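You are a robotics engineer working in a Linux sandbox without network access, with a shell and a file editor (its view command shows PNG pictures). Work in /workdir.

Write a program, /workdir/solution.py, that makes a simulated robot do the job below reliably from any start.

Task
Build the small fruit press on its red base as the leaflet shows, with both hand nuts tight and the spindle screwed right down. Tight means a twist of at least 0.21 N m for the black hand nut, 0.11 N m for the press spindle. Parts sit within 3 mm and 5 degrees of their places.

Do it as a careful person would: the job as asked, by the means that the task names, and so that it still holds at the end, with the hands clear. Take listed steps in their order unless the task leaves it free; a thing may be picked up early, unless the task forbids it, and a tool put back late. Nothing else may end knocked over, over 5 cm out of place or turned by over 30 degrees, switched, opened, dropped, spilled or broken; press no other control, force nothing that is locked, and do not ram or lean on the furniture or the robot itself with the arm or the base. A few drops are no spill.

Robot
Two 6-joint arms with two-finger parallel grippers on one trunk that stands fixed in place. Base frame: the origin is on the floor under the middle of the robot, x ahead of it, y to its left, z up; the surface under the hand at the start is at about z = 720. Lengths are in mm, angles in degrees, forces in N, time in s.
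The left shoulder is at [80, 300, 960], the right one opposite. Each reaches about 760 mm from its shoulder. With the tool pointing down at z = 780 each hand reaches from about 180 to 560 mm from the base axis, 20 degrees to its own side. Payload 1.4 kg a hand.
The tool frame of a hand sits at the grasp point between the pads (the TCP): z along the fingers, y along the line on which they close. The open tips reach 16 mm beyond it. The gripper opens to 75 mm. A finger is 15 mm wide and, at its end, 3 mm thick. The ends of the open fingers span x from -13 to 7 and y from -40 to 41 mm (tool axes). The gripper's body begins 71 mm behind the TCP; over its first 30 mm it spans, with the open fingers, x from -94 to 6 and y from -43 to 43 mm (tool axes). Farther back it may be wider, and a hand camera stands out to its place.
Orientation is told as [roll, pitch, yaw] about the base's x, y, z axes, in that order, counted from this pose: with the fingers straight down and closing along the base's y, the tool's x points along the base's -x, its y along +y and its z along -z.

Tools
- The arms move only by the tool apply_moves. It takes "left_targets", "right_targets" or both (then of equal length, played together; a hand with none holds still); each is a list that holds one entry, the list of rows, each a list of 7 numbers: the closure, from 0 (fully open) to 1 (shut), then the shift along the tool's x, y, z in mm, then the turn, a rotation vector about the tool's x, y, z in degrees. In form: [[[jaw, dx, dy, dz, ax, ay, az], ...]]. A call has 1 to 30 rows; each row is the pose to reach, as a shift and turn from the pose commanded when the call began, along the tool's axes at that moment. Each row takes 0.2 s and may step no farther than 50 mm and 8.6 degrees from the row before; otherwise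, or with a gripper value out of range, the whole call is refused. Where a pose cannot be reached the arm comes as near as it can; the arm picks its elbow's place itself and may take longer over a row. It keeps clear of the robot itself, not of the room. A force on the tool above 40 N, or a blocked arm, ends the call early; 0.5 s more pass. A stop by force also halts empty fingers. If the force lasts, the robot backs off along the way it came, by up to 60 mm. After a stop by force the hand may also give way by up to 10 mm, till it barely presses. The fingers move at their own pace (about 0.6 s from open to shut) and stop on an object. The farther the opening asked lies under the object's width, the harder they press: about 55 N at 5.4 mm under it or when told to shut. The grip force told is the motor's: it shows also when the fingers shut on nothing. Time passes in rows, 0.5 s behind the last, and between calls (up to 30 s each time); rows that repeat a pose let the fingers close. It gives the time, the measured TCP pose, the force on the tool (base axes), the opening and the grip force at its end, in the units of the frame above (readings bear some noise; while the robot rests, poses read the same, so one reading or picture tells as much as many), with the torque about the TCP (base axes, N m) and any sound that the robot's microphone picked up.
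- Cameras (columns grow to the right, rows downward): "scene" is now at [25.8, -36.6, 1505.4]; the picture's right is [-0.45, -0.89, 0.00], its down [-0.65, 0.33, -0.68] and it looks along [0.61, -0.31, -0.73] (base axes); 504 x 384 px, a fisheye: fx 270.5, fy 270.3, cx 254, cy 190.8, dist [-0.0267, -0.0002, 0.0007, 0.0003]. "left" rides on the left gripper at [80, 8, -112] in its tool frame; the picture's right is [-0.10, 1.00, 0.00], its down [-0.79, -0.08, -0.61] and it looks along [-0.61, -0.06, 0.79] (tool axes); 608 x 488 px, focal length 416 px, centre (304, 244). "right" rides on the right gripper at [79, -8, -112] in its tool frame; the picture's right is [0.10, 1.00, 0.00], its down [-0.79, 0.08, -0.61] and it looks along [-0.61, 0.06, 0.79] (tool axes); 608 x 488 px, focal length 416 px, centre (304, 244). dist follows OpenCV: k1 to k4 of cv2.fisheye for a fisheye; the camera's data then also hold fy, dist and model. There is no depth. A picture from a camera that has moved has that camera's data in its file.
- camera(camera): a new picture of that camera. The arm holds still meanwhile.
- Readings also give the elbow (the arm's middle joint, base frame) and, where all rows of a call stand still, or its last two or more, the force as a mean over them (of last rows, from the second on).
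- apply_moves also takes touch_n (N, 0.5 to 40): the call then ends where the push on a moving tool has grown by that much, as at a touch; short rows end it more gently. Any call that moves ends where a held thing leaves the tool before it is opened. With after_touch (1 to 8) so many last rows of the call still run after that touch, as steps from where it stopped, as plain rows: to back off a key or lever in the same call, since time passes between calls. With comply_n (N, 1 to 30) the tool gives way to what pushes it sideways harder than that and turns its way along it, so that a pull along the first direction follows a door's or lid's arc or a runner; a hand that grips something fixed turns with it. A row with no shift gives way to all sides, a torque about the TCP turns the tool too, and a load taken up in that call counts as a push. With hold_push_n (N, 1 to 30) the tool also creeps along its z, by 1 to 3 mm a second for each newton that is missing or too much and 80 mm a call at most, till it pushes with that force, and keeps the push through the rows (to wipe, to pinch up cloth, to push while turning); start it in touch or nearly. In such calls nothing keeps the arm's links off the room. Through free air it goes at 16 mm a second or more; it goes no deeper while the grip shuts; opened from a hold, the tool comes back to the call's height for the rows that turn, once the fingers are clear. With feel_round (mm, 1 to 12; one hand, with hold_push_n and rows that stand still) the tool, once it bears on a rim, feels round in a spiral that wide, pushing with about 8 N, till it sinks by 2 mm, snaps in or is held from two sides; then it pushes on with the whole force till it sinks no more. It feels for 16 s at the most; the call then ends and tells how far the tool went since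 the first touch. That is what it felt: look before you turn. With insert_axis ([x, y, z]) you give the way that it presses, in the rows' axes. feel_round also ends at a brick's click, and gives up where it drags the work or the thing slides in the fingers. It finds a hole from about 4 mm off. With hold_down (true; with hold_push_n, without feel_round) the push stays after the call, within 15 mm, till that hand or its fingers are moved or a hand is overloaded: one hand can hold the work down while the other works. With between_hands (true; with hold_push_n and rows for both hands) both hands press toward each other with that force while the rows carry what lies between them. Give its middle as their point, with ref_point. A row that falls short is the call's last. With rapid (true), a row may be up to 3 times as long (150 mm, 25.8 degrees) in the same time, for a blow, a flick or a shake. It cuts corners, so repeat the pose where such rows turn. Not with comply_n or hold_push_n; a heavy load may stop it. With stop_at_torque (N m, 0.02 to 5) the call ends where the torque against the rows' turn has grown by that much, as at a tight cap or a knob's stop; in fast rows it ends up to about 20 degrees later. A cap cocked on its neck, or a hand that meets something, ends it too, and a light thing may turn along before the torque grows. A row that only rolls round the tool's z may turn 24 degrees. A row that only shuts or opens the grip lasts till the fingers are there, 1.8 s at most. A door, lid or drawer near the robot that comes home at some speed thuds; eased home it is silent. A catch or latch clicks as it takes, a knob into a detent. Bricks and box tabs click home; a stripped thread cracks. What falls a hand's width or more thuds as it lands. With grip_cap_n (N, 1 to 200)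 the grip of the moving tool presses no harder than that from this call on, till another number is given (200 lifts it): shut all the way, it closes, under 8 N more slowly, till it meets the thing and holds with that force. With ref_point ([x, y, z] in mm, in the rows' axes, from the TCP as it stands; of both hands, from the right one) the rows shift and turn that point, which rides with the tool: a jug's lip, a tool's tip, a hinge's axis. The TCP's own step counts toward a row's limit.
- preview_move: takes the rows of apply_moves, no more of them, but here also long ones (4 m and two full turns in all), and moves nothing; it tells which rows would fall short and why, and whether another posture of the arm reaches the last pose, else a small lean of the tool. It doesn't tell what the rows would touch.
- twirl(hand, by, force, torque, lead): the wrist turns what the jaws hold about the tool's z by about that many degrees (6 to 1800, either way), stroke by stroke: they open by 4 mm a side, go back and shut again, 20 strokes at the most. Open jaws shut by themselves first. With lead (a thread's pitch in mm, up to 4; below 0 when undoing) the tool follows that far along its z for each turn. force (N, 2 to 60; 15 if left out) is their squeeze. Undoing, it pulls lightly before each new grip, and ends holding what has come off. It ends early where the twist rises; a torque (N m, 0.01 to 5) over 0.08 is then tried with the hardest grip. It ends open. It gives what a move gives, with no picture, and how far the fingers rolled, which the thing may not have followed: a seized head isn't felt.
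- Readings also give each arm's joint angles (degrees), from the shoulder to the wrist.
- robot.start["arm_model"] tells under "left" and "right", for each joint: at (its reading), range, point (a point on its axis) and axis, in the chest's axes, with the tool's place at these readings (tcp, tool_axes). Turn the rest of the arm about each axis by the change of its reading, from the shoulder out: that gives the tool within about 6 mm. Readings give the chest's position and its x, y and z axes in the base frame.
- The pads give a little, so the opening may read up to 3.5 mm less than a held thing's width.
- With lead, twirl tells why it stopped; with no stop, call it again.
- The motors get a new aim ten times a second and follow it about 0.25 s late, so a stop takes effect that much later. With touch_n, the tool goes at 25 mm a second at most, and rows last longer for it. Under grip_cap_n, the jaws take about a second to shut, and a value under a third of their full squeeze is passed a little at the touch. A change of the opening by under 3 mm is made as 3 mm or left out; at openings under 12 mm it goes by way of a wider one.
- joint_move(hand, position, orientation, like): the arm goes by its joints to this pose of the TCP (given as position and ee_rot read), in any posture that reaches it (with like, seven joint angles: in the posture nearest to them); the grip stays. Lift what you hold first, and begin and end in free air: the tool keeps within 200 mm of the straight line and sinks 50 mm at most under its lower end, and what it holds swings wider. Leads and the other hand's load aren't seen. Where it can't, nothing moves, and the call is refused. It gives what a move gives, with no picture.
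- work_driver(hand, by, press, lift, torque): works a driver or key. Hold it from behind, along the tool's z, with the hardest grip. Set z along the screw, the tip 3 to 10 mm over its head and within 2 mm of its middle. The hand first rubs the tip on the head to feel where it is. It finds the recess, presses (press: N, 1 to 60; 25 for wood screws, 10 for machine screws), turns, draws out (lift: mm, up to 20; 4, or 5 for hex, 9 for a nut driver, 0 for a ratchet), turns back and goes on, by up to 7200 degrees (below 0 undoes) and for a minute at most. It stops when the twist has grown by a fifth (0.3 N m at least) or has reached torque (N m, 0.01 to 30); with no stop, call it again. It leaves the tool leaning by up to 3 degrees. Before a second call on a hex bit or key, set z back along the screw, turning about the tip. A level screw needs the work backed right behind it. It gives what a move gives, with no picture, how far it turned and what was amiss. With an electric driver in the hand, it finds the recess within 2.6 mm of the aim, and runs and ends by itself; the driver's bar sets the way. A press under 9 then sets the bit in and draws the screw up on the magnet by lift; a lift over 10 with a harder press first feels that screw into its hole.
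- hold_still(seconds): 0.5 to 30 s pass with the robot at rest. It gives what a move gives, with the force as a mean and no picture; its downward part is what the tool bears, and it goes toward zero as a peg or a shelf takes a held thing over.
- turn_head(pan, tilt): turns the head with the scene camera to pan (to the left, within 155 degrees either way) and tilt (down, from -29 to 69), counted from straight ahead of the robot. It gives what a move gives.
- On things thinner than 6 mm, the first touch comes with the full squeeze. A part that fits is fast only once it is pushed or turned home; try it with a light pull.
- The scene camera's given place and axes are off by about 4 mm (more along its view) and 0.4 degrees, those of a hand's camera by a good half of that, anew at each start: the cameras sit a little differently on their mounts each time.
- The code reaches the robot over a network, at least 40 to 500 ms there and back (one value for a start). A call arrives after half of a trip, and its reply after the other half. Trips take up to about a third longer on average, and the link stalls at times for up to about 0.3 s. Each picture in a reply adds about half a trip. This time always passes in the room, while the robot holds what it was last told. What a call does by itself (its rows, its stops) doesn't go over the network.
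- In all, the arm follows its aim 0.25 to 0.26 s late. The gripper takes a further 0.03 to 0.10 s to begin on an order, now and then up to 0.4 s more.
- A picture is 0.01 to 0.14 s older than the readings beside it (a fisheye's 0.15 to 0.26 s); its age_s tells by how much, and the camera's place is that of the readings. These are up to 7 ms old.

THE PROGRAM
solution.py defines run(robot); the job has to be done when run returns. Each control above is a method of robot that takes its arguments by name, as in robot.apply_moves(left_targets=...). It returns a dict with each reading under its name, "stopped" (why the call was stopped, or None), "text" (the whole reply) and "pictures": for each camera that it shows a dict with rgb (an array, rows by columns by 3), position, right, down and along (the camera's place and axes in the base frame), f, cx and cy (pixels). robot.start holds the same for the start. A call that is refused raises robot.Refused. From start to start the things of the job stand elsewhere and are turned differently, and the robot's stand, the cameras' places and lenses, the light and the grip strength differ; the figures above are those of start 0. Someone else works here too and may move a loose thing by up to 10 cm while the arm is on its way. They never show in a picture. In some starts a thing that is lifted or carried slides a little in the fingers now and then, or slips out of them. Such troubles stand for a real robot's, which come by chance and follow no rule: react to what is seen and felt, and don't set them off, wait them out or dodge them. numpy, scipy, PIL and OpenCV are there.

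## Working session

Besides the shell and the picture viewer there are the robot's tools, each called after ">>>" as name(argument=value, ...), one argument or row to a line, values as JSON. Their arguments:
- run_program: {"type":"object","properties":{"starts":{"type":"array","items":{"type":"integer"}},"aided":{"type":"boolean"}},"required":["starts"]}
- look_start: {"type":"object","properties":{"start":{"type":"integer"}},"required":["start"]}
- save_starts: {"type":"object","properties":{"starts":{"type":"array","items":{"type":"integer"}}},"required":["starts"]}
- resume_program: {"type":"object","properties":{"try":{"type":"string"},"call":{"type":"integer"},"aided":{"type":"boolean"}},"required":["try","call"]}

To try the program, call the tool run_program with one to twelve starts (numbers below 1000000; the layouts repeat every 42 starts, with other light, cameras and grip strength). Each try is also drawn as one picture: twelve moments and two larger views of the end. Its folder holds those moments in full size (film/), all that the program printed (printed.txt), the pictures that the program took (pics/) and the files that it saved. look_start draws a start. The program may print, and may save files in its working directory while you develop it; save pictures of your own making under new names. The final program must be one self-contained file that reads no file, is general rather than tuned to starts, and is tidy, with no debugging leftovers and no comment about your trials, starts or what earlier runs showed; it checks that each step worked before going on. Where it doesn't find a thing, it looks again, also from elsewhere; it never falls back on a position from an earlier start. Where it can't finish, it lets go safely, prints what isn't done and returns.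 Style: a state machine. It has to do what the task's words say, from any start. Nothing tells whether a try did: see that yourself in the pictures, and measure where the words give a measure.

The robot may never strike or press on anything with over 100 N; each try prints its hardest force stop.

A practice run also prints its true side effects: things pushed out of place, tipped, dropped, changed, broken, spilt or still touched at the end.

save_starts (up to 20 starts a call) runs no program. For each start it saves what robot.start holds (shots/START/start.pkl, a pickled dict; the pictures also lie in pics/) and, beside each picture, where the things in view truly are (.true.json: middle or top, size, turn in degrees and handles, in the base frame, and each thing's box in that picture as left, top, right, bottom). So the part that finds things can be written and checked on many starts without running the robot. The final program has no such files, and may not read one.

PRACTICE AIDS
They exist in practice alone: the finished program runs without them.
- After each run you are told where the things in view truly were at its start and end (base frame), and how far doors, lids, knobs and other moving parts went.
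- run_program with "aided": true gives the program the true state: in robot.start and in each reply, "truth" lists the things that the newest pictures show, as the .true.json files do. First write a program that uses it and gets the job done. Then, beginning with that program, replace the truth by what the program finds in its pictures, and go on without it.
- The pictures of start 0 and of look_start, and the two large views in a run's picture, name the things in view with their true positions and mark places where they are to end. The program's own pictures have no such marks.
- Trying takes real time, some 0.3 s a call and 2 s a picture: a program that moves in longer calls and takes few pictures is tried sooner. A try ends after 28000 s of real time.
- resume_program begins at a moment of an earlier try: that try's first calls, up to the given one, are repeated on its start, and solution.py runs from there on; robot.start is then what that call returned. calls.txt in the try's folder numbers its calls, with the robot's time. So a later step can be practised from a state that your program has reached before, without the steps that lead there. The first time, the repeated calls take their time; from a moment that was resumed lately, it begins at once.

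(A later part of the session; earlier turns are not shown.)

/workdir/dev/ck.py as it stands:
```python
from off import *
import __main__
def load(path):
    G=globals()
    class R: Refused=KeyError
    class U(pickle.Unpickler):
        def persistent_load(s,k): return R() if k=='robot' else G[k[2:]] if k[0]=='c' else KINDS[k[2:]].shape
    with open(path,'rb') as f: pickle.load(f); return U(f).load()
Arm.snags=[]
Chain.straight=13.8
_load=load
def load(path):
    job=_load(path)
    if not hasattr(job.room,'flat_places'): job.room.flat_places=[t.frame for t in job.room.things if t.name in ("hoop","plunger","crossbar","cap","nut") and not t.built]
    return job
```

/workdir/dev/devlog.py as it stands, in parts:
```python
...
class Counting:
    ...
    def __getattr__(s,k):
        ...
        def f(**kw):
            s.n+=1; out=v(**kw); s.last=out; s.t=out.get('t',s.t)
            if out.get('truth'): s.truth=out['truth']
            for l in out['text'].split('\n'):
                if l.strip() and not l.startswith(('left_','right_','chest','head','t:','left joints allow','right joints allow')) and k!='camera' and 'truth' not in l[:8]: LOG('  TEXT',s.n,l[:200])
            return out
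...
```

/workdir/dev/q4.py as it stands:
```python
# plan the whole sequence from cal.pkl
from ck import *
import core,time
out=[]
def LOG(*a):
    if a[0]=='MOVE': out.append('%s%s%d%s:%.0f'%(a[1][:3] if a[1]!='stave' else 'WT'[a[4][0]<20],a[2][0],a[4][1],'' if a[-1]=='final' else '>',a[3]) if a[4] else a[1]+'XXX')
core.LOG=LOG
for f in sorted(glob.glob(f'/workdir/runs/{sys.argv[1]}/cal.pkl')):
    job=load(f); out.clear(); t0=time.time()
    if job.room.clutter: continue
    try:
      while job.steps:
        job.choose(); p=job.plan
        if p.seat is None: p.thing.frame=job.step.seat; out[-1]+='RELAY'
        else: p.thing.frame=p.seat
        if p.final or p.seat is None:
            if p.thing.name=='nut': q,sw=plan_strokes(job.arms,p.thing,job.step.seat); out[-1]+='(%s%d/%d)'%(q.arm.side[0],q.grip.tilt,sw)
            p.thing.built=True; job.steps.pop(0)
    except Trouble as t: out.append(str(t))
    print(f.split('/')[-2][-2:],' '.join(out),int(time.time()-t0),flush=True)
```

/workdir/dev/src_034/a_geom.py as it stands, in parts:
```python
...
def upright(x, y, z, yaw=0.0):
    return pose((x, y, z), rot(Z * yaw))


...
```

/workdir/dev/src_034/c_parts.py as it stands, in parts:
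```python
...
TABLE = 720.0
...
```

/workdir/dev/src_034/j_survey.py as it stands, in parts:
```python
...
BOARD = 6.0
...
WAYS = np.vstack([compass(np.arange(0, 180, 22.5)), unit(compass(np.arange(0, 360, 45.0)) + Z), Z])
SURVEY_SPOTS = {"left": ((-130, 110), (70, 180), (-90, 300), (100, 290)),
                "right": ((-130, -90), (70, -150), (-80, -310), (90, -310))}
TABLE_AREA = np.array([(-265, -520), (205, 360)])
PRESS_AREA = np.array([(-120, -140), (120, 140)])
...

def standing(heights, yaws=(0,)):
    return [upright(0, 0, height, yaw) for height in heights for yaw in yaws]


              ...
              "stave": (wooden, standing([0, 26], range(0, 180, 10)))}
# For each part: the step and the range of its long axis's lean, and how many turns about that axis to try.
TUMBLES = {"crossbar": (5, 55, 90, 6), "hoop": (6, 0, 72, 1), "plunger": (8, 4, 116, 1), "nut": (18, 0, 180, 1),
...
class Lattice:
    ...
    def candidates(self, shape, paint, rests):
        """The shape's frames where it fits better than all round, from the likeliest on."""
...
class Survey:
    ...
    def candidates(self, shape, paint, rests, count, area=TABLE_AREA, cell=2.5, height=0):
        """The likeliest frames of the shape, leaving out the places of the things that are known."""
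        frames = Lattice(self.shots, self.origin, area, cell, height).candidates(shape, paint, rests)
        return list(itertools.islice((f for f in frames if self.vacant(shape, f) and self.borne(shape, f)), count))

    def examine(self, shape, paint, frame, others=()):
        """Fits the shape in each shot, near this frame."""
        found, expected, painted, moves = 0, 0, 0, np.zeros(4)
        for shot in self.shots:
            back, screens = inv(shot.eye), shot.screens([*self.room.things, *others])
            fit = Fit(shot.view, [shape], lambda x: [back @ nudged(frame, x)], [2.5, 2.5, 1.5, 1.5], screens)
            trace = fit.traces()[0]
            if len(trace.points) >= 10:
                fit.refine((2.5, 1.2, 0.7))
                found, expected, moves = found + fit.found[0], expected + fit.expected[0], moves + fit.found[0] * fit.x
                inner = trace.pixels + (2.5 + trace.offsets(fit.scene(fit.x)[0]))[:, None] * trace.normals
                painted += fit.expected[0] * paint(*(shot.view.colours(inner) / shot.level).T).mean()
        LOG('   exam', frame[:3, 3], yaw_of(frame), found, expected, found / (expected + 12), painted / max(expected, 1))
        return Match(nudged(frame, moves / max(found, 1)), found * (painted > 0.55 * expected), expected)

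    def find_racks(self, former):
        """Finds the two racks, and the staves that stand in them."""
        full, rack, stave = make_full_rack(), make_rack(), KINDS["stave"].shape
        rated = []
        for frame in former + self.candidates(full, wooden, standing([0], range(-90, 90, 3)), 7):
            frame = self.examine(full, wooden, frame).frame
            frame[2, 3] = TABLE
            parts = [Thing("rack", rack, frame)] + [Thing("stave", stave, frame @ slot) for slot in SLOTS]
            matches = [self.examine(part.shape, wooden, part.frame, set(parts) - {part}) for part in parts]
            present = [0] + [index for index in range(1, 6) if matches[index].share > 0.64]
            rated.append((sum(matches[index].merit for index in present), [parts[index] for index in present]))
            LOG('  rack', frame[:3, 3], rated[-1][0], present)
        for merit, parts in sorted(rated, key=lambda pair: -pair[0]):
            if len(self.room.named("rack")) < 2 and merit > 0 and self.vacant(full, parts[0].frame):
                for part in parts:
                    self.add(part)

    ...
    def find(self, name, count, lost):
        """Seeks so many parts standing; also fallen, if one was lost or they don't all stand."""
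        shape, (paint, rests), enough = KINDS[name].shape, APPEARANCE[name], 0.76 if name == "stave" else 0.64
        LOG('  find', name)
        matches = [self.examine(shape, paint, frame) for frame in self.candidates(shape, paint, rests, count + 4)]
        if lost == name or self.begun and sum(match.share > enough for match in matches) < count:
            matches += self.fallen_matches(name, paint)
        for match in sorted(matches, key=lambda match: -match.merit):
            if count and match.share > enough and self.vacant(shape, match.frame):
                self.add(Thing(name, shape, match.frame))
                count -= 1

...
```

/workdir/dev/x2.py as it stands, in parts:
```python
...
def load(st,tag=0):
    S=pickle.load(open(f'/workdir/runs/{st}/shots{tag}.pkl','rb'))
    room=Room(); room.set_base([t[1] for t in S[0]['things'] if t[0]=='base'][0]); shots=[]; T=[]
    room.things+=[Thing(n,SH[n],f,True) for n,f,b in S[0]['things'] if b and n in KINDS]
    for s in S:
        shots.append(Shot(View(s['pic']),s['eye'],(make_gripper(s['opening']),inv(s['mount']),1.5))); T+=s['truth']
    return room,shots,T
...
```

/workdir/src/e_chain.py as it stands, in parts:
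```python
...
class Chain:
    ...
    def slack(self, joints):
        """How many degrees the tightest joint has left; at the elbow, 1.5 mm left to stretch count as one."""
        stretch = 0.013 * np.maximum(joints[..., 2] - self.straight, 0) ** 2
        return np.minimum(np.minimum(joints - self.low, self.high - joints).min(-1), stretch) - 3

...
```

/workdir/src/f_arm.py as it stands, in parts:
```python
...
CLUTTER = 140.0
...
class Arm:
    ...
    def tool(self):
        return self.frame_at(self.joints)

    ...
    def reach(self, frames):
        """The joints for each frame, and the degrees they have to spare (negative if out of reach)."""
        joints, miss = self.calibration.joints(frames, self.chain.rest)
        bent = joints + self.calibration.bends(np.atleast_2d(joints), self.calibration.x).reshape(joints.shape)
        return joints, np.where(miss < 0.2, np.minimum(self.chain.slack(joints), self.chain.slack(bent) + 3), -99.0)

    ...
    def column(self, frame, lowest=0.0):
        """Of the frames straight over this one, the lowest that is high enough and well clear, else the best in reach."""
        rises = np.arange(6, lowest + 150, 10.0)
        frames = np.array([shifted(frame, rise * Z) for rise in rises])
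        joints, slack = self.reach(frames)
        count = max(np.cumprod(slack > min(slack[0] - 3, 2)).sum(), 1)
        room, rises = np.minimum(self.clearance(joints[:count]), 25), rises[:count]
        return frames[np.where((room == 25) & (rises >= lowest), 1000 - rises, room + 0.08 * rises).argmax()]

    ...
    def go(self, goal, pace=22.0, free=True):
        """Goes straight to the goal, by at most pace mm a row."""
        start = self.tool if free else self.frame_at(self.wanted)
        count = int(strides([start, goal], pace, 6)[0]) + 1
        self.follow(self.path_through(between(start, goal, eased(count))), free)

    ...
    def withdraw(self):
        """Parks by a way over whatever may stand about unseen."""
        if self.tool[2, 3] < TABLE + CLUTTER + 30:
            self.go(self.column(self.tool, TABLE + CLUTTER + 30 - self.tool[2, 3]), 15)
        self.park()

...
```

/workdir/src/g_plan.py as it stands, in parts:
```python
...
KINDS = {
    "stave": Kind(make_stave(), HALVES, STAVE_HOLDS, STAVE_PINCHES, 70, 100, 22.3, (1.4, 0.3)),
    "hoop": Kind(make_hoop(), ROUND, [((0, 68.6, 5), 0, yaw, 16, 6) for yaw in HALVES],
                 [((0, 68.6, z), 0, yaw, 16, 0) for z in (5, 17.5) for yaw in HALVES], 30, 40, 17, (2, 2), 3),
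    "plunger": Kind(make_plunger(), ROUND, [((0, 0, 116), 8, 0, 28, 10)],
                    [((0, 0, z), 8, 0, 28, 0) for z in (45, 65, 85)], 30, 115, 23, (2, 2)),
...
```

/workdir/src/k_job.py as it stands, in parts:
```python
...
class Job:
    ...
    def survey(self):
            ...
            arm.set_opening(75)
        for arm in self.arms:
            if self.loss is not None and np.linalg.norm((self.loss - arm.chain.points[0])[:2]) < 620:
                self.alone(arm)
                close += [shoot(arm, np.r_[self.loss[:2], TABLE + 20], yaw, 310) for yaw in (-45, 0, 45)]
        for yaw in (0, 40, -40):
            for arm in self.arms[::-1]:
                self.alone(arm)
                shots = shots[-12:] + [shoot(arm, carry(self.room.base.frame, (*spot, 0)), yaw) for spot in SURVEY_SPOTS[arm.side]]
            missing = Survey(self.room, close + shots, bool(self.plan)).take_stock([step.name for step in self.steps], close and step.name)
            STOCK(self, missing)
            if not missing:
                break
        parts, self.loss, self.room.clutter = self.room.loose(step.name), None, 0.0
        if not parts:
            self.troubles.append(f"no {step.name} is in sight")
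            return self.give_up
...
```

```bash
cd /workdir; python3 - <<'E'
def sub(f,a,b,n=1):
    s=open(f).read(); assert s.count(a)>=1,(f,a); open(f,'w').write(s.replace(a,b,n))
sub('src/j_survey.py',"np.array([(-265, -520), (205, 360)])","np.array([(-265, -480), (270, 420)])")
sub('src/f_arm.py',"slack > min(slack[0] - 3, 2)","slack > np.clip(slack[0] - 3, -2, 2)")
sub('src/f_arm.py','''        if self.tool[2, 3] < TABLE + CLUTTER + 30:
            self.go(self.column(self.tool, TABLE + CLUTTER + 30 - self.tool[2, 3]), 15)
''','''        rise = TABLE + CLUTTER + 30 - self.tool[2, 3]
        if rise > 0 and self.reach(self.column(self.tool, rise))[1] > -2:
            self.go(self.column(self.tool, rise), 15)
''')
E
cd dev; (timeout 500 python3 x2.py 032_28,032_20,034_31,034_32,034_33,034_34 > a1.txt 2>&1 & timeout 500 python3 x2.py 034_35,034_36,034_37,034_38,032_21,032_25 > a2.txt 2>&1; wait); cat a1.txt a2.txt | cut -c1-200; cd ..; ./mk.sh dev/devlog.py dev/j1.py; sed -i "s/if l.strip() and not l.startswith(('left_',/if l.strip() and not l.startswith(('stops so far','left_',/" dev/devlog.py; ./mk.sh dev/devlog.py dev/j1.py; python3 -m pyflakes --version
```

```text
28 18 [] [0, 0, 1, 1, 1, 0, 0, 0, 0, 0, 1, 0, 1, 1, 1, -1, 0]
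20 17 ['cap'] [0, 0, 0, 0, 0, 0, 0, 0, 0, 0, 1, 0, 1, 0, 6, -1]
31 17 [] [0, 1, 0, 1, 1, 0, 0, 0, 1, 1, 0, 0, 2, 1, 5, -1, 1]
32 18 [] [0, 1, 1, 1, 1, 1, 1, 1, 1, 1, 1, 1, 1, 5, 2, -1, 1]
33 18 [] [0, 0, 0, 0, 0, 0, 0, 0, 0, 0, 1, 0, 0, 0, 0, -1, 6]
34 17 [] [0, 0, 0, 0, 0, 1, 0, 0, 0, 0, 1, 0, 0, 0, 0, -1, 0]
35 18 [] [1, 1, 1, 1, 1, 1, 1, 1, 1, 1, 1, 2, 2, 1, 2, -1, 2]
36 18 [] [1, 1, 1, 1, 0, 1, 1, 1, 1, 1, 1, 2, 2, 1, 1, -1, 1]
37 17 [] [0, 0, 0, 0, 0, 0, 0, 0, 0, 0, 1, 1, 0, 0, 6, -1, 0]
38 17 [] [0, 0, 1, 0, 0, 0, 0, 0, 0, 0, 1, 0, 1, 1, 5, -1, 1]
21 18 [] [0, 0, 0, 1, 1, 0, 1, 0, 1, 0, 1, 1, 1, 1, 1, -1, 5]
25 18 [] [0, 0, 0, 0, 0, 0, 1, 0, 0, 0, 1, 0, 0, 1, 5, -1, 1]
python3.13: No module named pyflakes
```

```bash
cd /workdir; cd dev; python3 x2.py 032_20,034_37 v 2>&1 | grep -A6 -E "find (cap|nut)" | cut -c1-100; python3 - <<'E'
import pickle
for st in('032_start20','034_start37'):
  S=pickle.load(open(f'/workdir/runs/{st}/shots0.pkl','rb'))
  print({(t['name'],*t['centre']) for s in S for t in s['truth'] if 'cap' in t['name'] or 'nut' in t['name']},[t[1][:3,3] for t in S[0]['things'] if t[0]=='base'])
E
```

```text
  find nut
   exam [359.54 228.39 726.  ] 0.0 149 161 0.86 1.0
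   exam [422.04 253.39 720.  ] 0.0 81 94 0.76 1.0
   exam [699.54  93.39 726.  ] 0.0 101 163 0.58 0.61
   exam [662.04 108.39 726.  ] 0.0 145 256 0.54 0.75
   exam [677.04 -91.61 726.  ] 0.0 159 312 0.49 0.75
   exam [512.04 235.89 726.  ] 0.0 86 214 0.38 0.71
--
  find cap
   exam [302.04 240.89 720.  ] 0.0 43 59 0.61 0.97
   exam [ 387.04 -531.61  720.  ] 0.0 20 59 0.28 0.95
   exam [492.04 240.89 720.  ] 0.0 37 62 0.5 0.87
   exam [694.54  90.89 726.  ] 0.0 71 96 0.66 0.0
   exam [672.04 100.89 726.  ] 0.0 102 148 0.64 0.0
20 15 ['cap'] [0, 0, 0, 0, 0, 0, 0, 0, 0, 0, 1, 0, 1, 0, 6, -1]
--
  find nut
   exam [527.27 241.18 726.  ] 0.0 211 230 0.87 1.0
   exam [589.77 266.18 720.  ] 0.0 199 235 0.81 1.0
   exam [729.77  38.68 726.  ] 0.0 60 85 0.62 0.76
   exam [694.77  48.68 726.  ] 0.0 97 123 0.72 0.83
   exam [ 669.77 -151.32  726.  ] 0.0 132 219 0.57 0.77
   exam [687.27  33.68 726.  ] 0.0 112 149 0.7 0.85
--
  find cap
   exam [467.27 253.68 726.  ] 0.0 57 59 0.8 1.0
   exam [662.27 253.68 720.  ] 0.0 107 191 0.53 0.52
   exam [ 384.77 -536.32  720.  ] 0.0 25 60 0.35 0.92
   exam [737.27  33.68 720.  ] 0.0 51 60 0.71 0.0
   exam [702.27  43.68 726.  ] 0.0 78 90 0.76 0.0
37 15 [] [0, 0, 0, 0, 0, 0, 0, 0, 0, 0, 1, 1, 0, 0, 6, -1, 0]
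{('black hand nut', 358.0, 224.0, 736.0), ('brass thrust cap', 298.0, 236.0, 733.0), ('black hand nut', 416.0, 248.0, 736.0)} [array([477.03989983, -54.11358805, 720.        ])]
{('black hand nut', 531.0, 242.0, 736.0), ('black hand nut', 589.0, 265.0, 736.0), ('brass thrust cap', 471.0, 254.0, 733.0)} [array([472.27257472, -58.82367141, 720.        ])]
```

```bash
cd /workdir; python3 - <<'E'
def sub(f,a,b,n=1):
    s=open(f).read(); assert s.count(a)>=1,(f,a); open(f,'w').write(s.replace(a,b,n))
f='src/j_survey.py'
s=open(f).read()
a=s.index("def standing(heights"); b=s.index("# For each part: the step")
s=s[:a]+'''def standing(height, yaw_step):
    return [upright(0, 0, height, yaw) for yaw in range(-90, 90, yaw_step)]


# For each part: its paint, the heights at which it may stand, and by what step its turn is sought.
APPEARANCE = {"crossbar": (red, [0], 2), "hoop": (dark, [0], 180), "plunger": (wooden, [0], 180),
              "nut": (dark, [0, BOARD], 180), "spindle": (dark, [BOARD], 12), "cap": (yellow, [0, BOARD], 180),
              "stave": (wooden, [0, 26], 10)}
'''+s[b:]
open(f,'w').write(s)
sub(f,"standing([0], range(-90, 90, 3))","standing(0, 3)")
sub(f,"""        shape, (paint, rests), enough = KINDS[name].shape, APPEARANCE[name], 0.76 if name == "stave" else 0.64
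""","""        shape, (paint, heights, step), enough = KINDS[name].shape, APPEARANCE[name], 0.76 if name == "stave" else 0.64
""")
sub(f,"""        matches = [self.examine(shape, paint, frame) for frame in self.candidates(shape, paint, rests, count + 4)]
""","""        matches = [self.examine(shape, paint, frame) for height in heights
                   for frame in self.candidates(shape, paint, standing(height, step), count + 3)]
""")
sub(f,"found * (painted > 0.55 * expected), expected)","found * min(painted / max(0.9 * expected, 1), 1), expected)")
sub(f,'"left": ((-130, 110), (70, 180), (-90, 300), (100, 290)),','"left": ((-130, 110), (70, 180), (100, 290), (-40, 300), (-160, 270)),')
sub('src/k_job.py',"shots = shots[-12:] +","shots = shots[-13:] +")
E
cd dev; (timeout 560 python3 x2.py 032_19,032_20,032_21,032_22,032_23,032_24,032_25,032_26,032_27,032_28,032_29,032_30 v > a1.txt 2>&1 & timeout 560 python3 x2.py 034_31,034_32,034_33,034_34,034_35,034_36,034_37,034_38,031_16,031_17,031_18 v > a2.txt 2>&1; wait); python3 - <<'E'
import re
for f in('a1.txt','a2.txt'):
    cur={};name=None
    for l in open(f):
        w=l.split()
        if w[0]=='find': name=w[1]; cur[name]=[]
        elif w[0]=='rack': name=None
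        elif w[0]=='exam':
            if name: cur[name].append((float(w[-2])*min(float(w[-1])/0.9,1),l[l.index('[')+1:l.index(']')].split()))
        else:
            o=[]
            for n,v in cur.items():
                v.sort(reverse=True); keep=[]
                for s,p in v:
                    if all(abs(float(p[0])-float(q[0]))+abs(float(p[1])-float(q[1]))>25 for _,q in keep): keep.append((s,p))
                o.append(n[:3]+' '+'/'.join('%d'%(100*s) for s,_ in keep[:2+(n=='nut')]))
            print(l.strip()[:75],'|',' '.join(o)); cur={}; name=None
E
```

```text
19 19 [] [0, 0, 0, 0, 0, 0, 0, 0, 0, 0, 1, 1, 0, 1, 0, -1, 6] | cro 97/42 hoo 80/13 plu 93/44 nut 82/82/57 spi 85/36 cap 91/53
20 18 ['spindle'] [0, 0, 0, 0, 0, 0, 0, 0, 0, 0, 1, 0, 1, 0, 0, 0] | cro 85/29 hoo 85/12 plu 77/26 nut 86/86/45 spi 55/40 cap 78/28
21 17 [] [0, 0, 0, 1, 1, 0, 1, 0, 1, 0, 1, 1, 1, 1, 1, -1, 0] | cro 96/33 hoo 85/7 plu 71/26 nut 83/78/51 spi 81/40 cap 83/38
22 17 [] [0, 0, 0, 0, 0, 0, 0, 0, 0, 0, 0, 0, 0, 0, 6, -1, 0] | cro 97/45 hoo 81/8 plu 94/34 nut 86/84/48 spi 78/41 cap 85/41
23 17 [] [1, 1, 0, 0, 0, 0, 1, 0, 0, 1, 0, 0, 1, 0, 1, -1, 1] | cro 95/43 hoo 81/13 plu 90/30 nut 88/87/45 spi 76/44 cap 90/47
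24 17 [] [0, 0, 1, 1, 1, 1, 1, 2, 2, 1, 1, 2, 3, 2, 2, -1, 6] | cro 98/39 hoo 82/10 plu 88/39 nut 88/87/59 spi 78/35 cap 85/55
25 18 ['spindle'] [0, 0, 0, 0, 0, 0, 1, 0, 0, 0, 1, 0, 0, 1, 1, 1] | cro 97/28 hoo 84/13 plu 86/34 nut 85/85/58 spi 55/47 cap 82/39
26 18 [] [2, 2, 2, 2, 2, 2, 2, 2, 1, 1, 1, 3, 3, 2, 3, -1, 8] | cro 96/51 hoo 84/9 plu 84/32 nut 86/85/46 spi 79/44 cap 88/54
27 18 [] [0, 0, 0, 0, 1, 0, 0, 0, 0, 0, 0, 0, 0, 0, 0, -1, 1] | cro 97/37 hoo 80/10 plu 87/32 nut 88/87/48 spi 78/37 cap 86/54
28 17 [] [0, 0, 1, 1, 1, 0, 0, 0, 0, 0, 1, 0, 1, 1, 1, -1, 6] | cro 97/52 hoo 82/10 plu 75/28 nut 78/78/50 spi 91/47 cap 86/42
29 17 [] [0, 0, 0, 0, 0, 0, 0, 1, 1, 1, 1, 1, 1, 2, 2, -1, 5] | cro 95/44 hoo 81/5 plu 80/40 nut 86/84/47 spi 88/30 cap 89/52
30 15 [] [2, 2, 1, 1, 1, 2, 1, 1, 1, 1, 1, 3, 2, 1, 2, -1, 2] | cro 97/31 hoo 81/4 plu 91/37 nut 85/85/55 spi 82/46 cap 89/48
31 18 [] [0, 1, 0, 1, 1, 0, 0, 0, 1, 1, 0, 0, 2, 1, 1, -1, 5] | cro 95/35 hoo 84/9 plu 72/27 nut 85/80/54 spi 68/30 cap 79/39
32 18 [] [0, 1, 1, 1, 1, 1, 1, 1, 1, 1, 1, 1, 1, 1, 2, -1, 5] | cro 95/47 hoo 85/11 plu 93/33 nut 86/86/43 spi 86/34 cap 90/44
33 18 [] [0, 0, 0, 0, 0, 0, 0, 0, 0, 0, 1, 0, 0, 0, 0, -1, 6] | cro 95/36 hoo 82/13 plu 92/39 nut 88/87/53 spi 86/57 cap 85/57
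34 18 [] [0, 0, 0, 0, 0, 1, 0, 0, 0, 0, 1, 0, 0, 0, 0, -1, 5] | cro 97/42 hoo 83/14 plu 87/40 nut 83/76/51 spi 87/41 cap 80/50
35 17 [] [1, 1, 1, 1, 1, 1, 1, 1, 1, 1, 1, 2, 2, 1, 2, -1, 2] | cro 97/36 hoo 81/9 plu 90/35 nut 89/83/53 spi 68/39 cap 84/48
36 18 ['spindle'] [1, 1, 1, 1, 0, 1, 1, 1, 1, 1, 1, 2, 2, 1, 1, 7] | cro 97/38 hoo 82/11 plu 88/40 nut 86/84/40 spi 62/40 cap 87/42
37 16 [] [0, 0, 0, 0, 0, 0, 0, 0, 0, 0, 1, 1, 0, 0, 0, -1, 6] | cro 75/37 hoo 85/10 plu 94/30 nut 87/86/75 spi 67/41 cap 80/35
38 18 [] [0, 0, 1, 0, 0, 0, 0, 0, 0, 0, 1, 0, 1, 1, 1, -1, 5] | cro 95/43 hoo 81/16 plu 81/35 nut 89/83/55 spi 82/43 cap 83/49
16 17 [] [0, 0, 0, 0, 0, 0, 0, 0, 0, 0, 1, 1, 1, 0, 1, -1, 6] | cro 97/40 hoo 84/8 plu 87/31 nut 84/83/49 spi 90/29 cap 79/47
17 17 [] [0, 0, 0, 0, 1, 0, 0, 0, 0, 0, 1, 1, 1, 1, 0, -1, 5] | cro 93/39 hoo 86/11 plu 90/34 nut 85/82/55 spi 86/45 cap 91/41
18 17 [] [1, 1, 1, 1, 0, 0, 1, 0, 0, 0, 1, 0, 0, 1, 1, -1, 1] | cro 97/39 hoo 85/7 plu 91/30 nut 86/81/48 spi 79/39 cap 84/46
```

```bash
cd /workdir && cat mk.sh && wc -l src/*.py && ls dev | head -80
```

```text
#!/bin/bash
# mk.sh extra-files... : builds solution.py from src/*.py and dev extras
cd /workdir; cat src/*.py "$@" > solution.py; python3 -m pyflakes solution.py 2>/dev/null | head; python3 -m py_compile solution.py
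    82 src/a_geom.py
   112 src/b_shape.py
   191 src/c_parts.py
   199 src/d_view.py
   169 src/e_chain.py
   400 src/f_arm.py
   257 src/g_plan.py
   299 src/h_hand.py
   199 src/i_screw.py
   325 src/j_survey.py
   312 src/k_job.py
  2545 total
a1.txt
a2.txt
ba0.npy
ba0.py
bases.npy
ck.py
core.py
devlog.py
dims.py
e1.py
e10.py
e2.py
e3.py
e4.py
e5.py
e6.py
e7.py
e8.py
e9.py
ecommon.py
fing.py
fing2.py
fing3.py
frs.py
fs.py
j1.py
j2.py
kin.py
lay.py
lib0.py
lib1.py
m.png
m2.png
mem.py
mm.py
models0.py
mont.py
off.py
parts_p.py
plot.py
q1.py
q2.py
q3.py
q4.py
q5.py
rect.py
setup.py
split.py
src_030
src_031
src_032
src_034
sum.py
sum.sh
t1.py
t2.pkl
t2.py
t3.pkl
t3.py
t4.py
t5.pkl
t5.py
t6.py
t7.py
t8.py
tb.sh
u1.py
u2.py
u3.py
u4.py
u5.py
u6.py
u7.py
u8.py
u9.py
v1.py
v2.py
v3.py
w1.py
w2.py
```

```bash
cd /workdir && cat src/j_survey.py
```

```text
# ---------------------------------------------------------------- finding the parts on the table

BOARD = 6.0
LOOKOUT = np.array([-5500.0, 0, 8300])
WAYS = np.vstack([compass(np.arange(0, 180, 22.5)), unit(compass(np.arange(0, 360, 45.0)) + Z), Z])
SURVEY_SPOTS = {"left": ((-130, 110), (70, 180), (100, 290), (-40, 300), (-160, 270)),
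                "right": ((-130, -90), (70, -150), (-80, -310), (90, -310))}
TABLE_AREA = np.array([(-265, -480), (270, 420)])
PRESS_AREA = np.array([(-120, -140), (120, 140)])


def dark(r, g, b):
    return (g < 0.7) | (g < 1.1) & (r < 1.4 * b)


def red(r, g, b):
    return r > 1.6 * g


def yellow(r, g, b):
    return (b < 0.6 * g) & (g > 0.45) & (r < 2 * g)


def wooden(r, g, b):
    return (g > 0.3) & (r < 2.4 * g) & (r > 1.25 * b)


def standing(height, yaw_step):
    return [upright(0, 0, height, yaw) for yaw in range(-90, 90, yaw_step)]


# For each part: its paint, the heights at which it may stand, and by what step its turn is sought.
APPEARANCE = {"crossbar": (red, [0], 2), "hoop": (dark, [0], 180), "plunger": (wooden, [0], 180),
              "nut": (dark, [0, BOARD], 180), "spindle": (dark, [BOARD], 12), "cap": (yellow, [0, BOARD], 180),
              "stave": (wooden, [0, 26], 10)}
# For each part: the step and the range of its long axis's lean, and how many turns about that axis to try.
TUMBLES = {"crossbar": (5, 55, 90, 6), "hoop": (6, 0, 72, 1), "plunger": (8, 4, 116, 1), "nut": (18, 0, 180, 1),
           "spindle": (14, 14, 154, 9), "cap": (18, 0, 180, 1), "stave": (9, 9, 90, 6)}


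def tumbles(name):
    """The frames of a part that lies or leans in any way, with its middle over the origin and its lowest edge at 0."""
    step, lowest, highest, spins = TUMBLES[name]
    shape, frames = KINDS[name].shape, []
    lengthwise = rot(-90 * Y) if name == "crossbar" else np.eye(3)
    for lean in np.arange(lowest, highest + 1, step):
        yaws = np.linspace(0, 360, int(360 * abs(np.sin(np.radians(lean))) / step) + 1, endpoint=False)
        for yaw, spin in itertools.product(yaws, np.arange(spins) * 180 / spins):
            rotation = rot(yaw * Z) @ rot(lean * Y) @ rot(spin * Z) @ lengthwise
            x, y, _ = rotation @ shape.middle
            frames.append(pose((-x, -y, -(shape.points @ rotation[2]).min()), rotation))
    return frames


def flipped(shape, frame):
    return turned(frame, 180 * frame[:3, 0], carry(frame, shape.middle))


def find_base(view):
    """The base's frame from a view of the head's camera, or None."""
    back = inv(view.told)
    fit = Fit(view, [make_base()], lambda x: [back @ upright(470 + x[0], x[1], TABLE, x[2])], [150, 150, 15])
    fit.search(30, [(x, y, yaw) for x in (-70, 70) for y in (-140, 0, 140) for yaw in range(-15, 16, 5)])
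    fit.refine((1.5, 0.8, 0.6))
    LOG('find_base', fit.x, fit.found, fit.share)
    return view.told @ fit.scene(fit.x)[0] if fit.found[0] > 150 and fit.share[0] > 0.5 else None


class Shot:
    """A hand camera's view from a known place; hand is the screen that the gripper makes in it.

    Its maps have half the picture's size. They tell where the gripper leaves it free, how high known things
    stand in it, and, from 0 to 255, how much it shows a paint or an edge that runs in one of the WAYS.
    """

    def __init__(self, view, eye, hand):
        self.view, self.eye, self.hand = view, eye, hand
        self.free = np.float32(self.heights(hand[0], eye @ hand[1]) == 0)
        self.known = np.zeros(self.free.shape, np.float32)
        self.level = np.median(view.rgb[::2, ::2, 1][self.free > 0])
        self.evidence, rays = {}, self.rays(1)
        for cue in (dark, red, yellow, wooden, *range(len(WAYS))):
            if callable(cue):
                found = np.float32(cue(*np.moveaxis(view.rgb / self.level, 2, 0)))
            else:
                x, y, z = np.float32(WAYS[cue] @ eye[:3, :3])
                run = unit(np.stack([x, y]) - rays * z)
                found = view.edges(run[..., 1:], -run[..., :1])
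            found = cv2.GaussianBlur(cv2.dilate(found, np.ones((3, 3))), (0, 0), 0.9)
            self.evidence[cue] = np.uint8(255 * cv2.resize(found, self.free.shape[::-1], interpolation=cv2.INTER_AREA))
        view.maps.clear()

    def rays(self, step):
        """The slopes of the rays through every so many pixels."""
        pixels = np.meshgrid(np.arange(0, self.view.width, step), np.arange(0, self.view.height, step))
        return np.float32((np.stack(pixels, -1) + (step - 1) / 2 - self.view.centre) / self.view.focal)

    def heights(self, shape, frame):
        """A map of how high over the floor the rays meet a shape at this frame; 0 where they don't."""
        rays = self.rays(4)
        far = carry(self.eye, 900 * np.c_[rays.reshape(-1, 2), np.ones(rays.size // 2)])
        shares = shape.cover(carry(inv(frame), far), (inv(frame) @ self.eye)[:3, 3], 2.5)
        heights = (shares > 0) * (far[:, 2] + shares * (self.eye[2, 3] - far[:, 2]))
        return np.float32(heights).reshape(rays.shape[:2]).repeat(2, 0).repeat(2, 1)

    def screens(self, things):
        return [self.hand] + [(thing.shape, inv(self.eye) @ thing.frame, 1.5) for thing in things]

    def rectify(self, picture, corner, cell, size):
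        """A map as it falls on a level grid with its first cell at this corner."""
        (fx, fy), (cx, cy), back = self.view.focal / 2, self.view.centre / 2 - 0.25, inv(self.eye)
        mapping = [[fx, 0, cx], [0, fy, cy], [0, 0, 1]] @ np.c_[cell * back[:3, 1], cell * back[:3, 0], carry(back, corner)]
        return cv2.warpPerspective(picture, mapping, size[::-1], flags=cv2.INTER_LINEAR | cv2.WARP_INVERSE_MAP)


def shoot(arm, spot, yaw, distance=390):
    """Looks at a spot on the table from well above, if it can with the hand turned by about yaw."""
    arm.travel(arm.lookout(spot, yaw, 5, distance))
    view = arm.look()
    arm.sight_base(view)
    SHOT(arm)
    return Shot(view, arm.eye, arm.screens()[0])


class Lattice:
    """What the shots show at the cells of a box over the table.

    Known things blot out what lies behind them; in a flat box, also what lies before them.
    """

    RIM = 135

    def __init__(self, shots, origin, area, cell, height=0):
        self.shots, self.cell, self.rim = shots, cell, int(self.RIM / cell)
        self.corner = origin + (*area[0], 0)
        self.size = (int(height / cell) + 1, *((area[1] - area[0]) / cell).astype(int).tolist())
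        self.volumes = {}

    def layer(self, cue, level):
        """For each cell at this level, how well the shots that see it agree on the cue."""
        corner = self.corner + self.cell * np.array([-self.rim, -self.rim, level])
        grid = corner, self.cell, tuple(count + 2 * self.rim for count in self.size[1:])
        total, weight = 0.0, 0.3
        for shot in self.shots:
            free = shot.free * (shot.known < (corner[2] + 4 if self.size[0] > 1 else TABLE))
            total, weight = total + shot.rectify(free * shot.evidence[cue], *grid), weight + shot.rectify(free, *grid)
        return total / weight

    def support(self, points, cues):
        """For each cell, the mean evidence for the cues at these points about it."""
        (levels, rows, columns), total = self.size, np.zeros(self.size, np.uint16)
        for (i, j, k), cue in zip((np.round(points / self.cell).astype(int) + (self.rim, self.rim, 0)).tolist(), cues):
            if cue not in self.volumes:
                self.volumes[cue] = np.zeros((levels + 2 * self.rim, rows + 2 * self.rim, columns + 2 * self.rim), np.uint8), set()
            volume, filled = self.volumes[cue]
            for level in set(range(k, k + levels)) - filled:
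                volume[level] = self.layer(cue, level)
                filled.add(level)
            total += volume[k:k + levels, i:i + rows, j:j + columns]
        return total * np.float32(1 / 255 / len(points))

    def scores(self, shape, paint, rest):
        eye = carry(inv(rest), LOOKOUT)
        points, sides = shape.seen_from(eye)
        seen = np.flatnonzero(shape.cover(points, eye) == 0)
        seen = seen[np.linspace(0, len(seen) - 1, min(len(seen), 45 if self.size[0] > 1 else 250)).astype(int)]
        ways = np.abs(shape.tangents[seen] @ rest[:3, :3].T @ WAYS.T).argmax(1).tolist()
        edge, inner = (np.maximum(carry(rest, at[seen]), (-np.inf, -np.inf, 0)) for at in (points, points + 2 * sides))
        return self.support(edge, ways) * (0.3 + self.support(inner[::3], itertools.repeat(paint)))

    def candidates(self, shape, paint, rests):
        """The shape's frames where it fits better than all round, from the likeliest on."""
        best, choice = np.zeros(self.size, np.float32), np.zeros(self.size, int)
        for index, rest in enumerate(rests):
            scores = self.scores(shape, paint, rest)
            choice[scores > best] = index
            np.maximum(best, scores, out=best)
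        peaks = np.argwhere((best > 0) & (best == maximum_filter(best, (3, *[int(22.5 / self.cell)] * 2))))
        for k, i, j in sorted(peaks, key=lambda at: -best[tuple(at)]):
            yield pose(self.corner + self.cell * np.array([i, j, k])) @ rests[choice[k, i, j]]


class JointFit(Fit):
    """Fits the whole pose of one shape to several shots at once."""

    def __init__(self, shots, shape, frame, sigma, things):
        self.shots, self.things = shots, things
        self.place = lambda x: frame @ pose(shape.middle) @ twist(x) @ pose(-shape.middle)
        backs = np.array([inv(shot.eye) for shot in shots])
        super().__init__(None, [shape] * len(shots), lambda x: backs @ self.place(x), sigma)

    def traces(self):
        return [Trace(shot.view, shape, frame, shot.screens(self.things))
                for shot, shape, frame in zip(self.shots, self.shapes, self.scene(self.x))]


def nudged(frame, x):
    return shifted(turned(frame, x[3] * Z, frame[:3, 3]), x[:3])


def overlap(shape, frame, thing):
    skin, cores = (thing.shape.distance(carry(inv(thing.frame) @ frame, points)) < -2
                   for points in (shape.points[::2], [middle for _, middle, _ in shape.solids]))
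    return skin.mean() > 0.08 or cores.mean() > 0.3


class Match:
    """A shape's frame, and how many of its visible samples lay on edges."""

    def __init__(self, frame, found, expected):
        self.frame = frame
        self.merit = found - 1.5 * (expected - found)
        self.share = found / (expected + 12)


class Survey:
    """Seeks the parts in several shots at once. Once the work has begun, they may also have fallen over."""

    def __init__(self, room, shots, begun):
        self.room, self.shots, self.begun, self.origin = room, shots, begun, room.base.frame[:3, 3]

    def mask(self, thing):
        for shot in self.shots:
            shot.known = np.maximum(shot.known, shot.heights(thing.shape, thing.frame))

    def add(self, thing):
        self.room.add(thing)
        self.mask(thing)

    def vacant(self, shape, frame):
        return not any(overlap(shape, frame, thing) for thing in self.room.things)

    def borne(self, shape, frame):
        """Tells if a shape at this frame has something to rest on."""
        points = carry(frame, shape.points)
        gaps = [thing.shape.distance(carry(inv(thing.frame), points - 4 * Z)).min() for thing in self.room.things]
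        return points[:, 2].min() < TABLE + BOARD + 6 or min(gaps) < 5

    def candidates(self, shape, paint, rests, count, area=TABLE_AREA, cell=2.5, height=0):
        """The likeliest frames of the shape, leaving out the places of the things that are known."""
        frames = Lattice(self.shots, self.origin, area, cell, height).candidates(shape, paint, rests)
        return list(itertools.islice((f for f in frames if self.vacant(shape, f) and self.borne(shape, f)), count))

    def examine(self, shape, paint, frame, others=()):
        """Fits the shape in each shot, near this frame."""
        found, expected, painted, moves = 0, 0, 0, np.zeros(4)
        for shot in self.shots:
            back, screens = inv(shot.eye), shot.screens([*self.room.things, *others])
            fit = Fit(shot.view, [shape], lambda x: [back @ nudged(frame, x)], [2.5, 2.5, 1.5, 1.5], screens)
            trace = fit.traces()[0]
            if len(trace.points) >= 10:
                fit.refine((2.5, 1.2, 0.7))
                found, expected, moves = found + fit.found[0], expected + fit.expected[0], moves + fit.found[0] * fit.x
                inner = trace.pixels + (2.5 + trace.offsets(fit.scene(fit.x)[0]))[:, None] * trace.normals
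                painted += fit.expected[0] * paint(*(shot.view.colours(inner) / shot.level).T).mean()
        LOG('   exam', frame[:3, 3], yaw_of(frame), found, expected, found / (expected + 12), painted / max(expected, 1))
        return Match(nudged(frame, moves / max(found, 1)), found * min(painted / max(0.9 * expected, 1), 1), expected)

    def find_racks(self, former):
        """Finds the two racks, and the staves that stand in them."""
        full, rack, stave = make_full_rack(), make_rack(), KINDS["stave"].shape
        rated = []
        for frame in former + self.candidates(full, wooden, standing(0, 3), 7):
            frame = self.examine(full, wooden, frame).frame
            frame[2, 3] = TABLE
            parts = [Thing("rack", rack, frame)] + [Thing("stave", stave, frame @ slot) for slot in SLOTS]
            matches = [self.examine(part.shape, wooden, part.frame, set(parts) - {part}) for part in parts]
            present = [0] + [index for index in range(1, 6) if matches[index].share > 0.64]
            rated.append((sum(matches[index].merit for index in present), [parts[index] for index in present]))
            LOG('  rack', frame[:3, 3], rated[-1][0], present)
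        for merit, parts in sorted(rated, key=lambda pair: -pair[0]):
            if len(self.room.named("rack")) < 2 and merit > 0 and self.vacant(full, parts[0].frame):
                for part in parts:
                    self.add(part)

    def fallen_matches(self, name, paint):
        """Seeks a part that lies or leans anyhow, on the table or on the press."""
        kind, rests, matches = KINDS[name], tumbles(name), []
        shape, sigma = kind.shape, [4, 4, 4, 6, 6, 0.01 if kind.turns == ROUND else 10]
        for area, height in ((TABLE_AREA, 28), (PRESS_AREA, 200)):
            for frame in self.candidates(shape, paint, rests, 8, area, 4, height):
                centre = carry(frame, shape.middle)
                shots = [shot for shot in self.shots if shot.view.within(shot.view.project(carry(inv(shot.eye), centre)), -30)]
                for start in (frame, flipped(shape, frame)):
                    fit = JointFit(shots, shape, start, sigma, self.room.things).refine((5, 3, 2, 1.2))
                    matches.append(self.examine(shape, paint, fit.place(fit.x)))
        return [match for match in matches if match.share > 0.72 and match.merit > 110]

    def find(self, name, count, lost):
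        """Seeks so many parts standing; also fallen, if one was lost or they don't all stand."""
        shape, (paint, heights, step), enough = KINDS[name].shape, APPEARANCE[name], 0.76 if name == "stave" else 0.64
        LOG('  find', name)
        matches = [self.examine(shape, paint, frame) for height in heights
                   for frame in self.candidates(shape, paint, standing(height, step), count + 3)]
        if lost == name or self.begun and sum(match.share > enough for match in matches) < count:
            matches += self.fallen_matches(name, paint)
        for match in sorted(matches, key=lambda match: -match.merit):
            if count and match.share > enough and self.vacant(shape, match.frame):
                self.add(Thing(name, shape, match.frame))
                count -= 1

    def take_stock(self, wanted, lost):
        """Replaces the room's loose things by those that the shots show. Tells which wanted parts are missing."""
        room = self.room
        racks, holders = room.named("rack"), room.named("holder")
        room.things[:] = [thing for thing in room.things if thing.built]
        for shot in self.shots:
            shot.known[:] = 0
        for thing in room.things:
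            self.mask(thing)
        if "stave" in wanted:
            self.find_racks([rack.frame for rack in racks])
        else:
            for rack in racks:
                self.add(rack)
        missing = []
        for name in APPEARANCE:
            if wanted.count(name) > len(room.loose(name)):
                self.find(name, wanted.count(name) - len(room.loose(name)), lost)
            missing += [name] * (wanted.count(name) - len(room.loose(name)))
        room.things += [Thing("holder", make_holder(), spindle.frame) for spindle in room.loose("spindle")
                        if not spindle.fallen] or holders
        return missing
```

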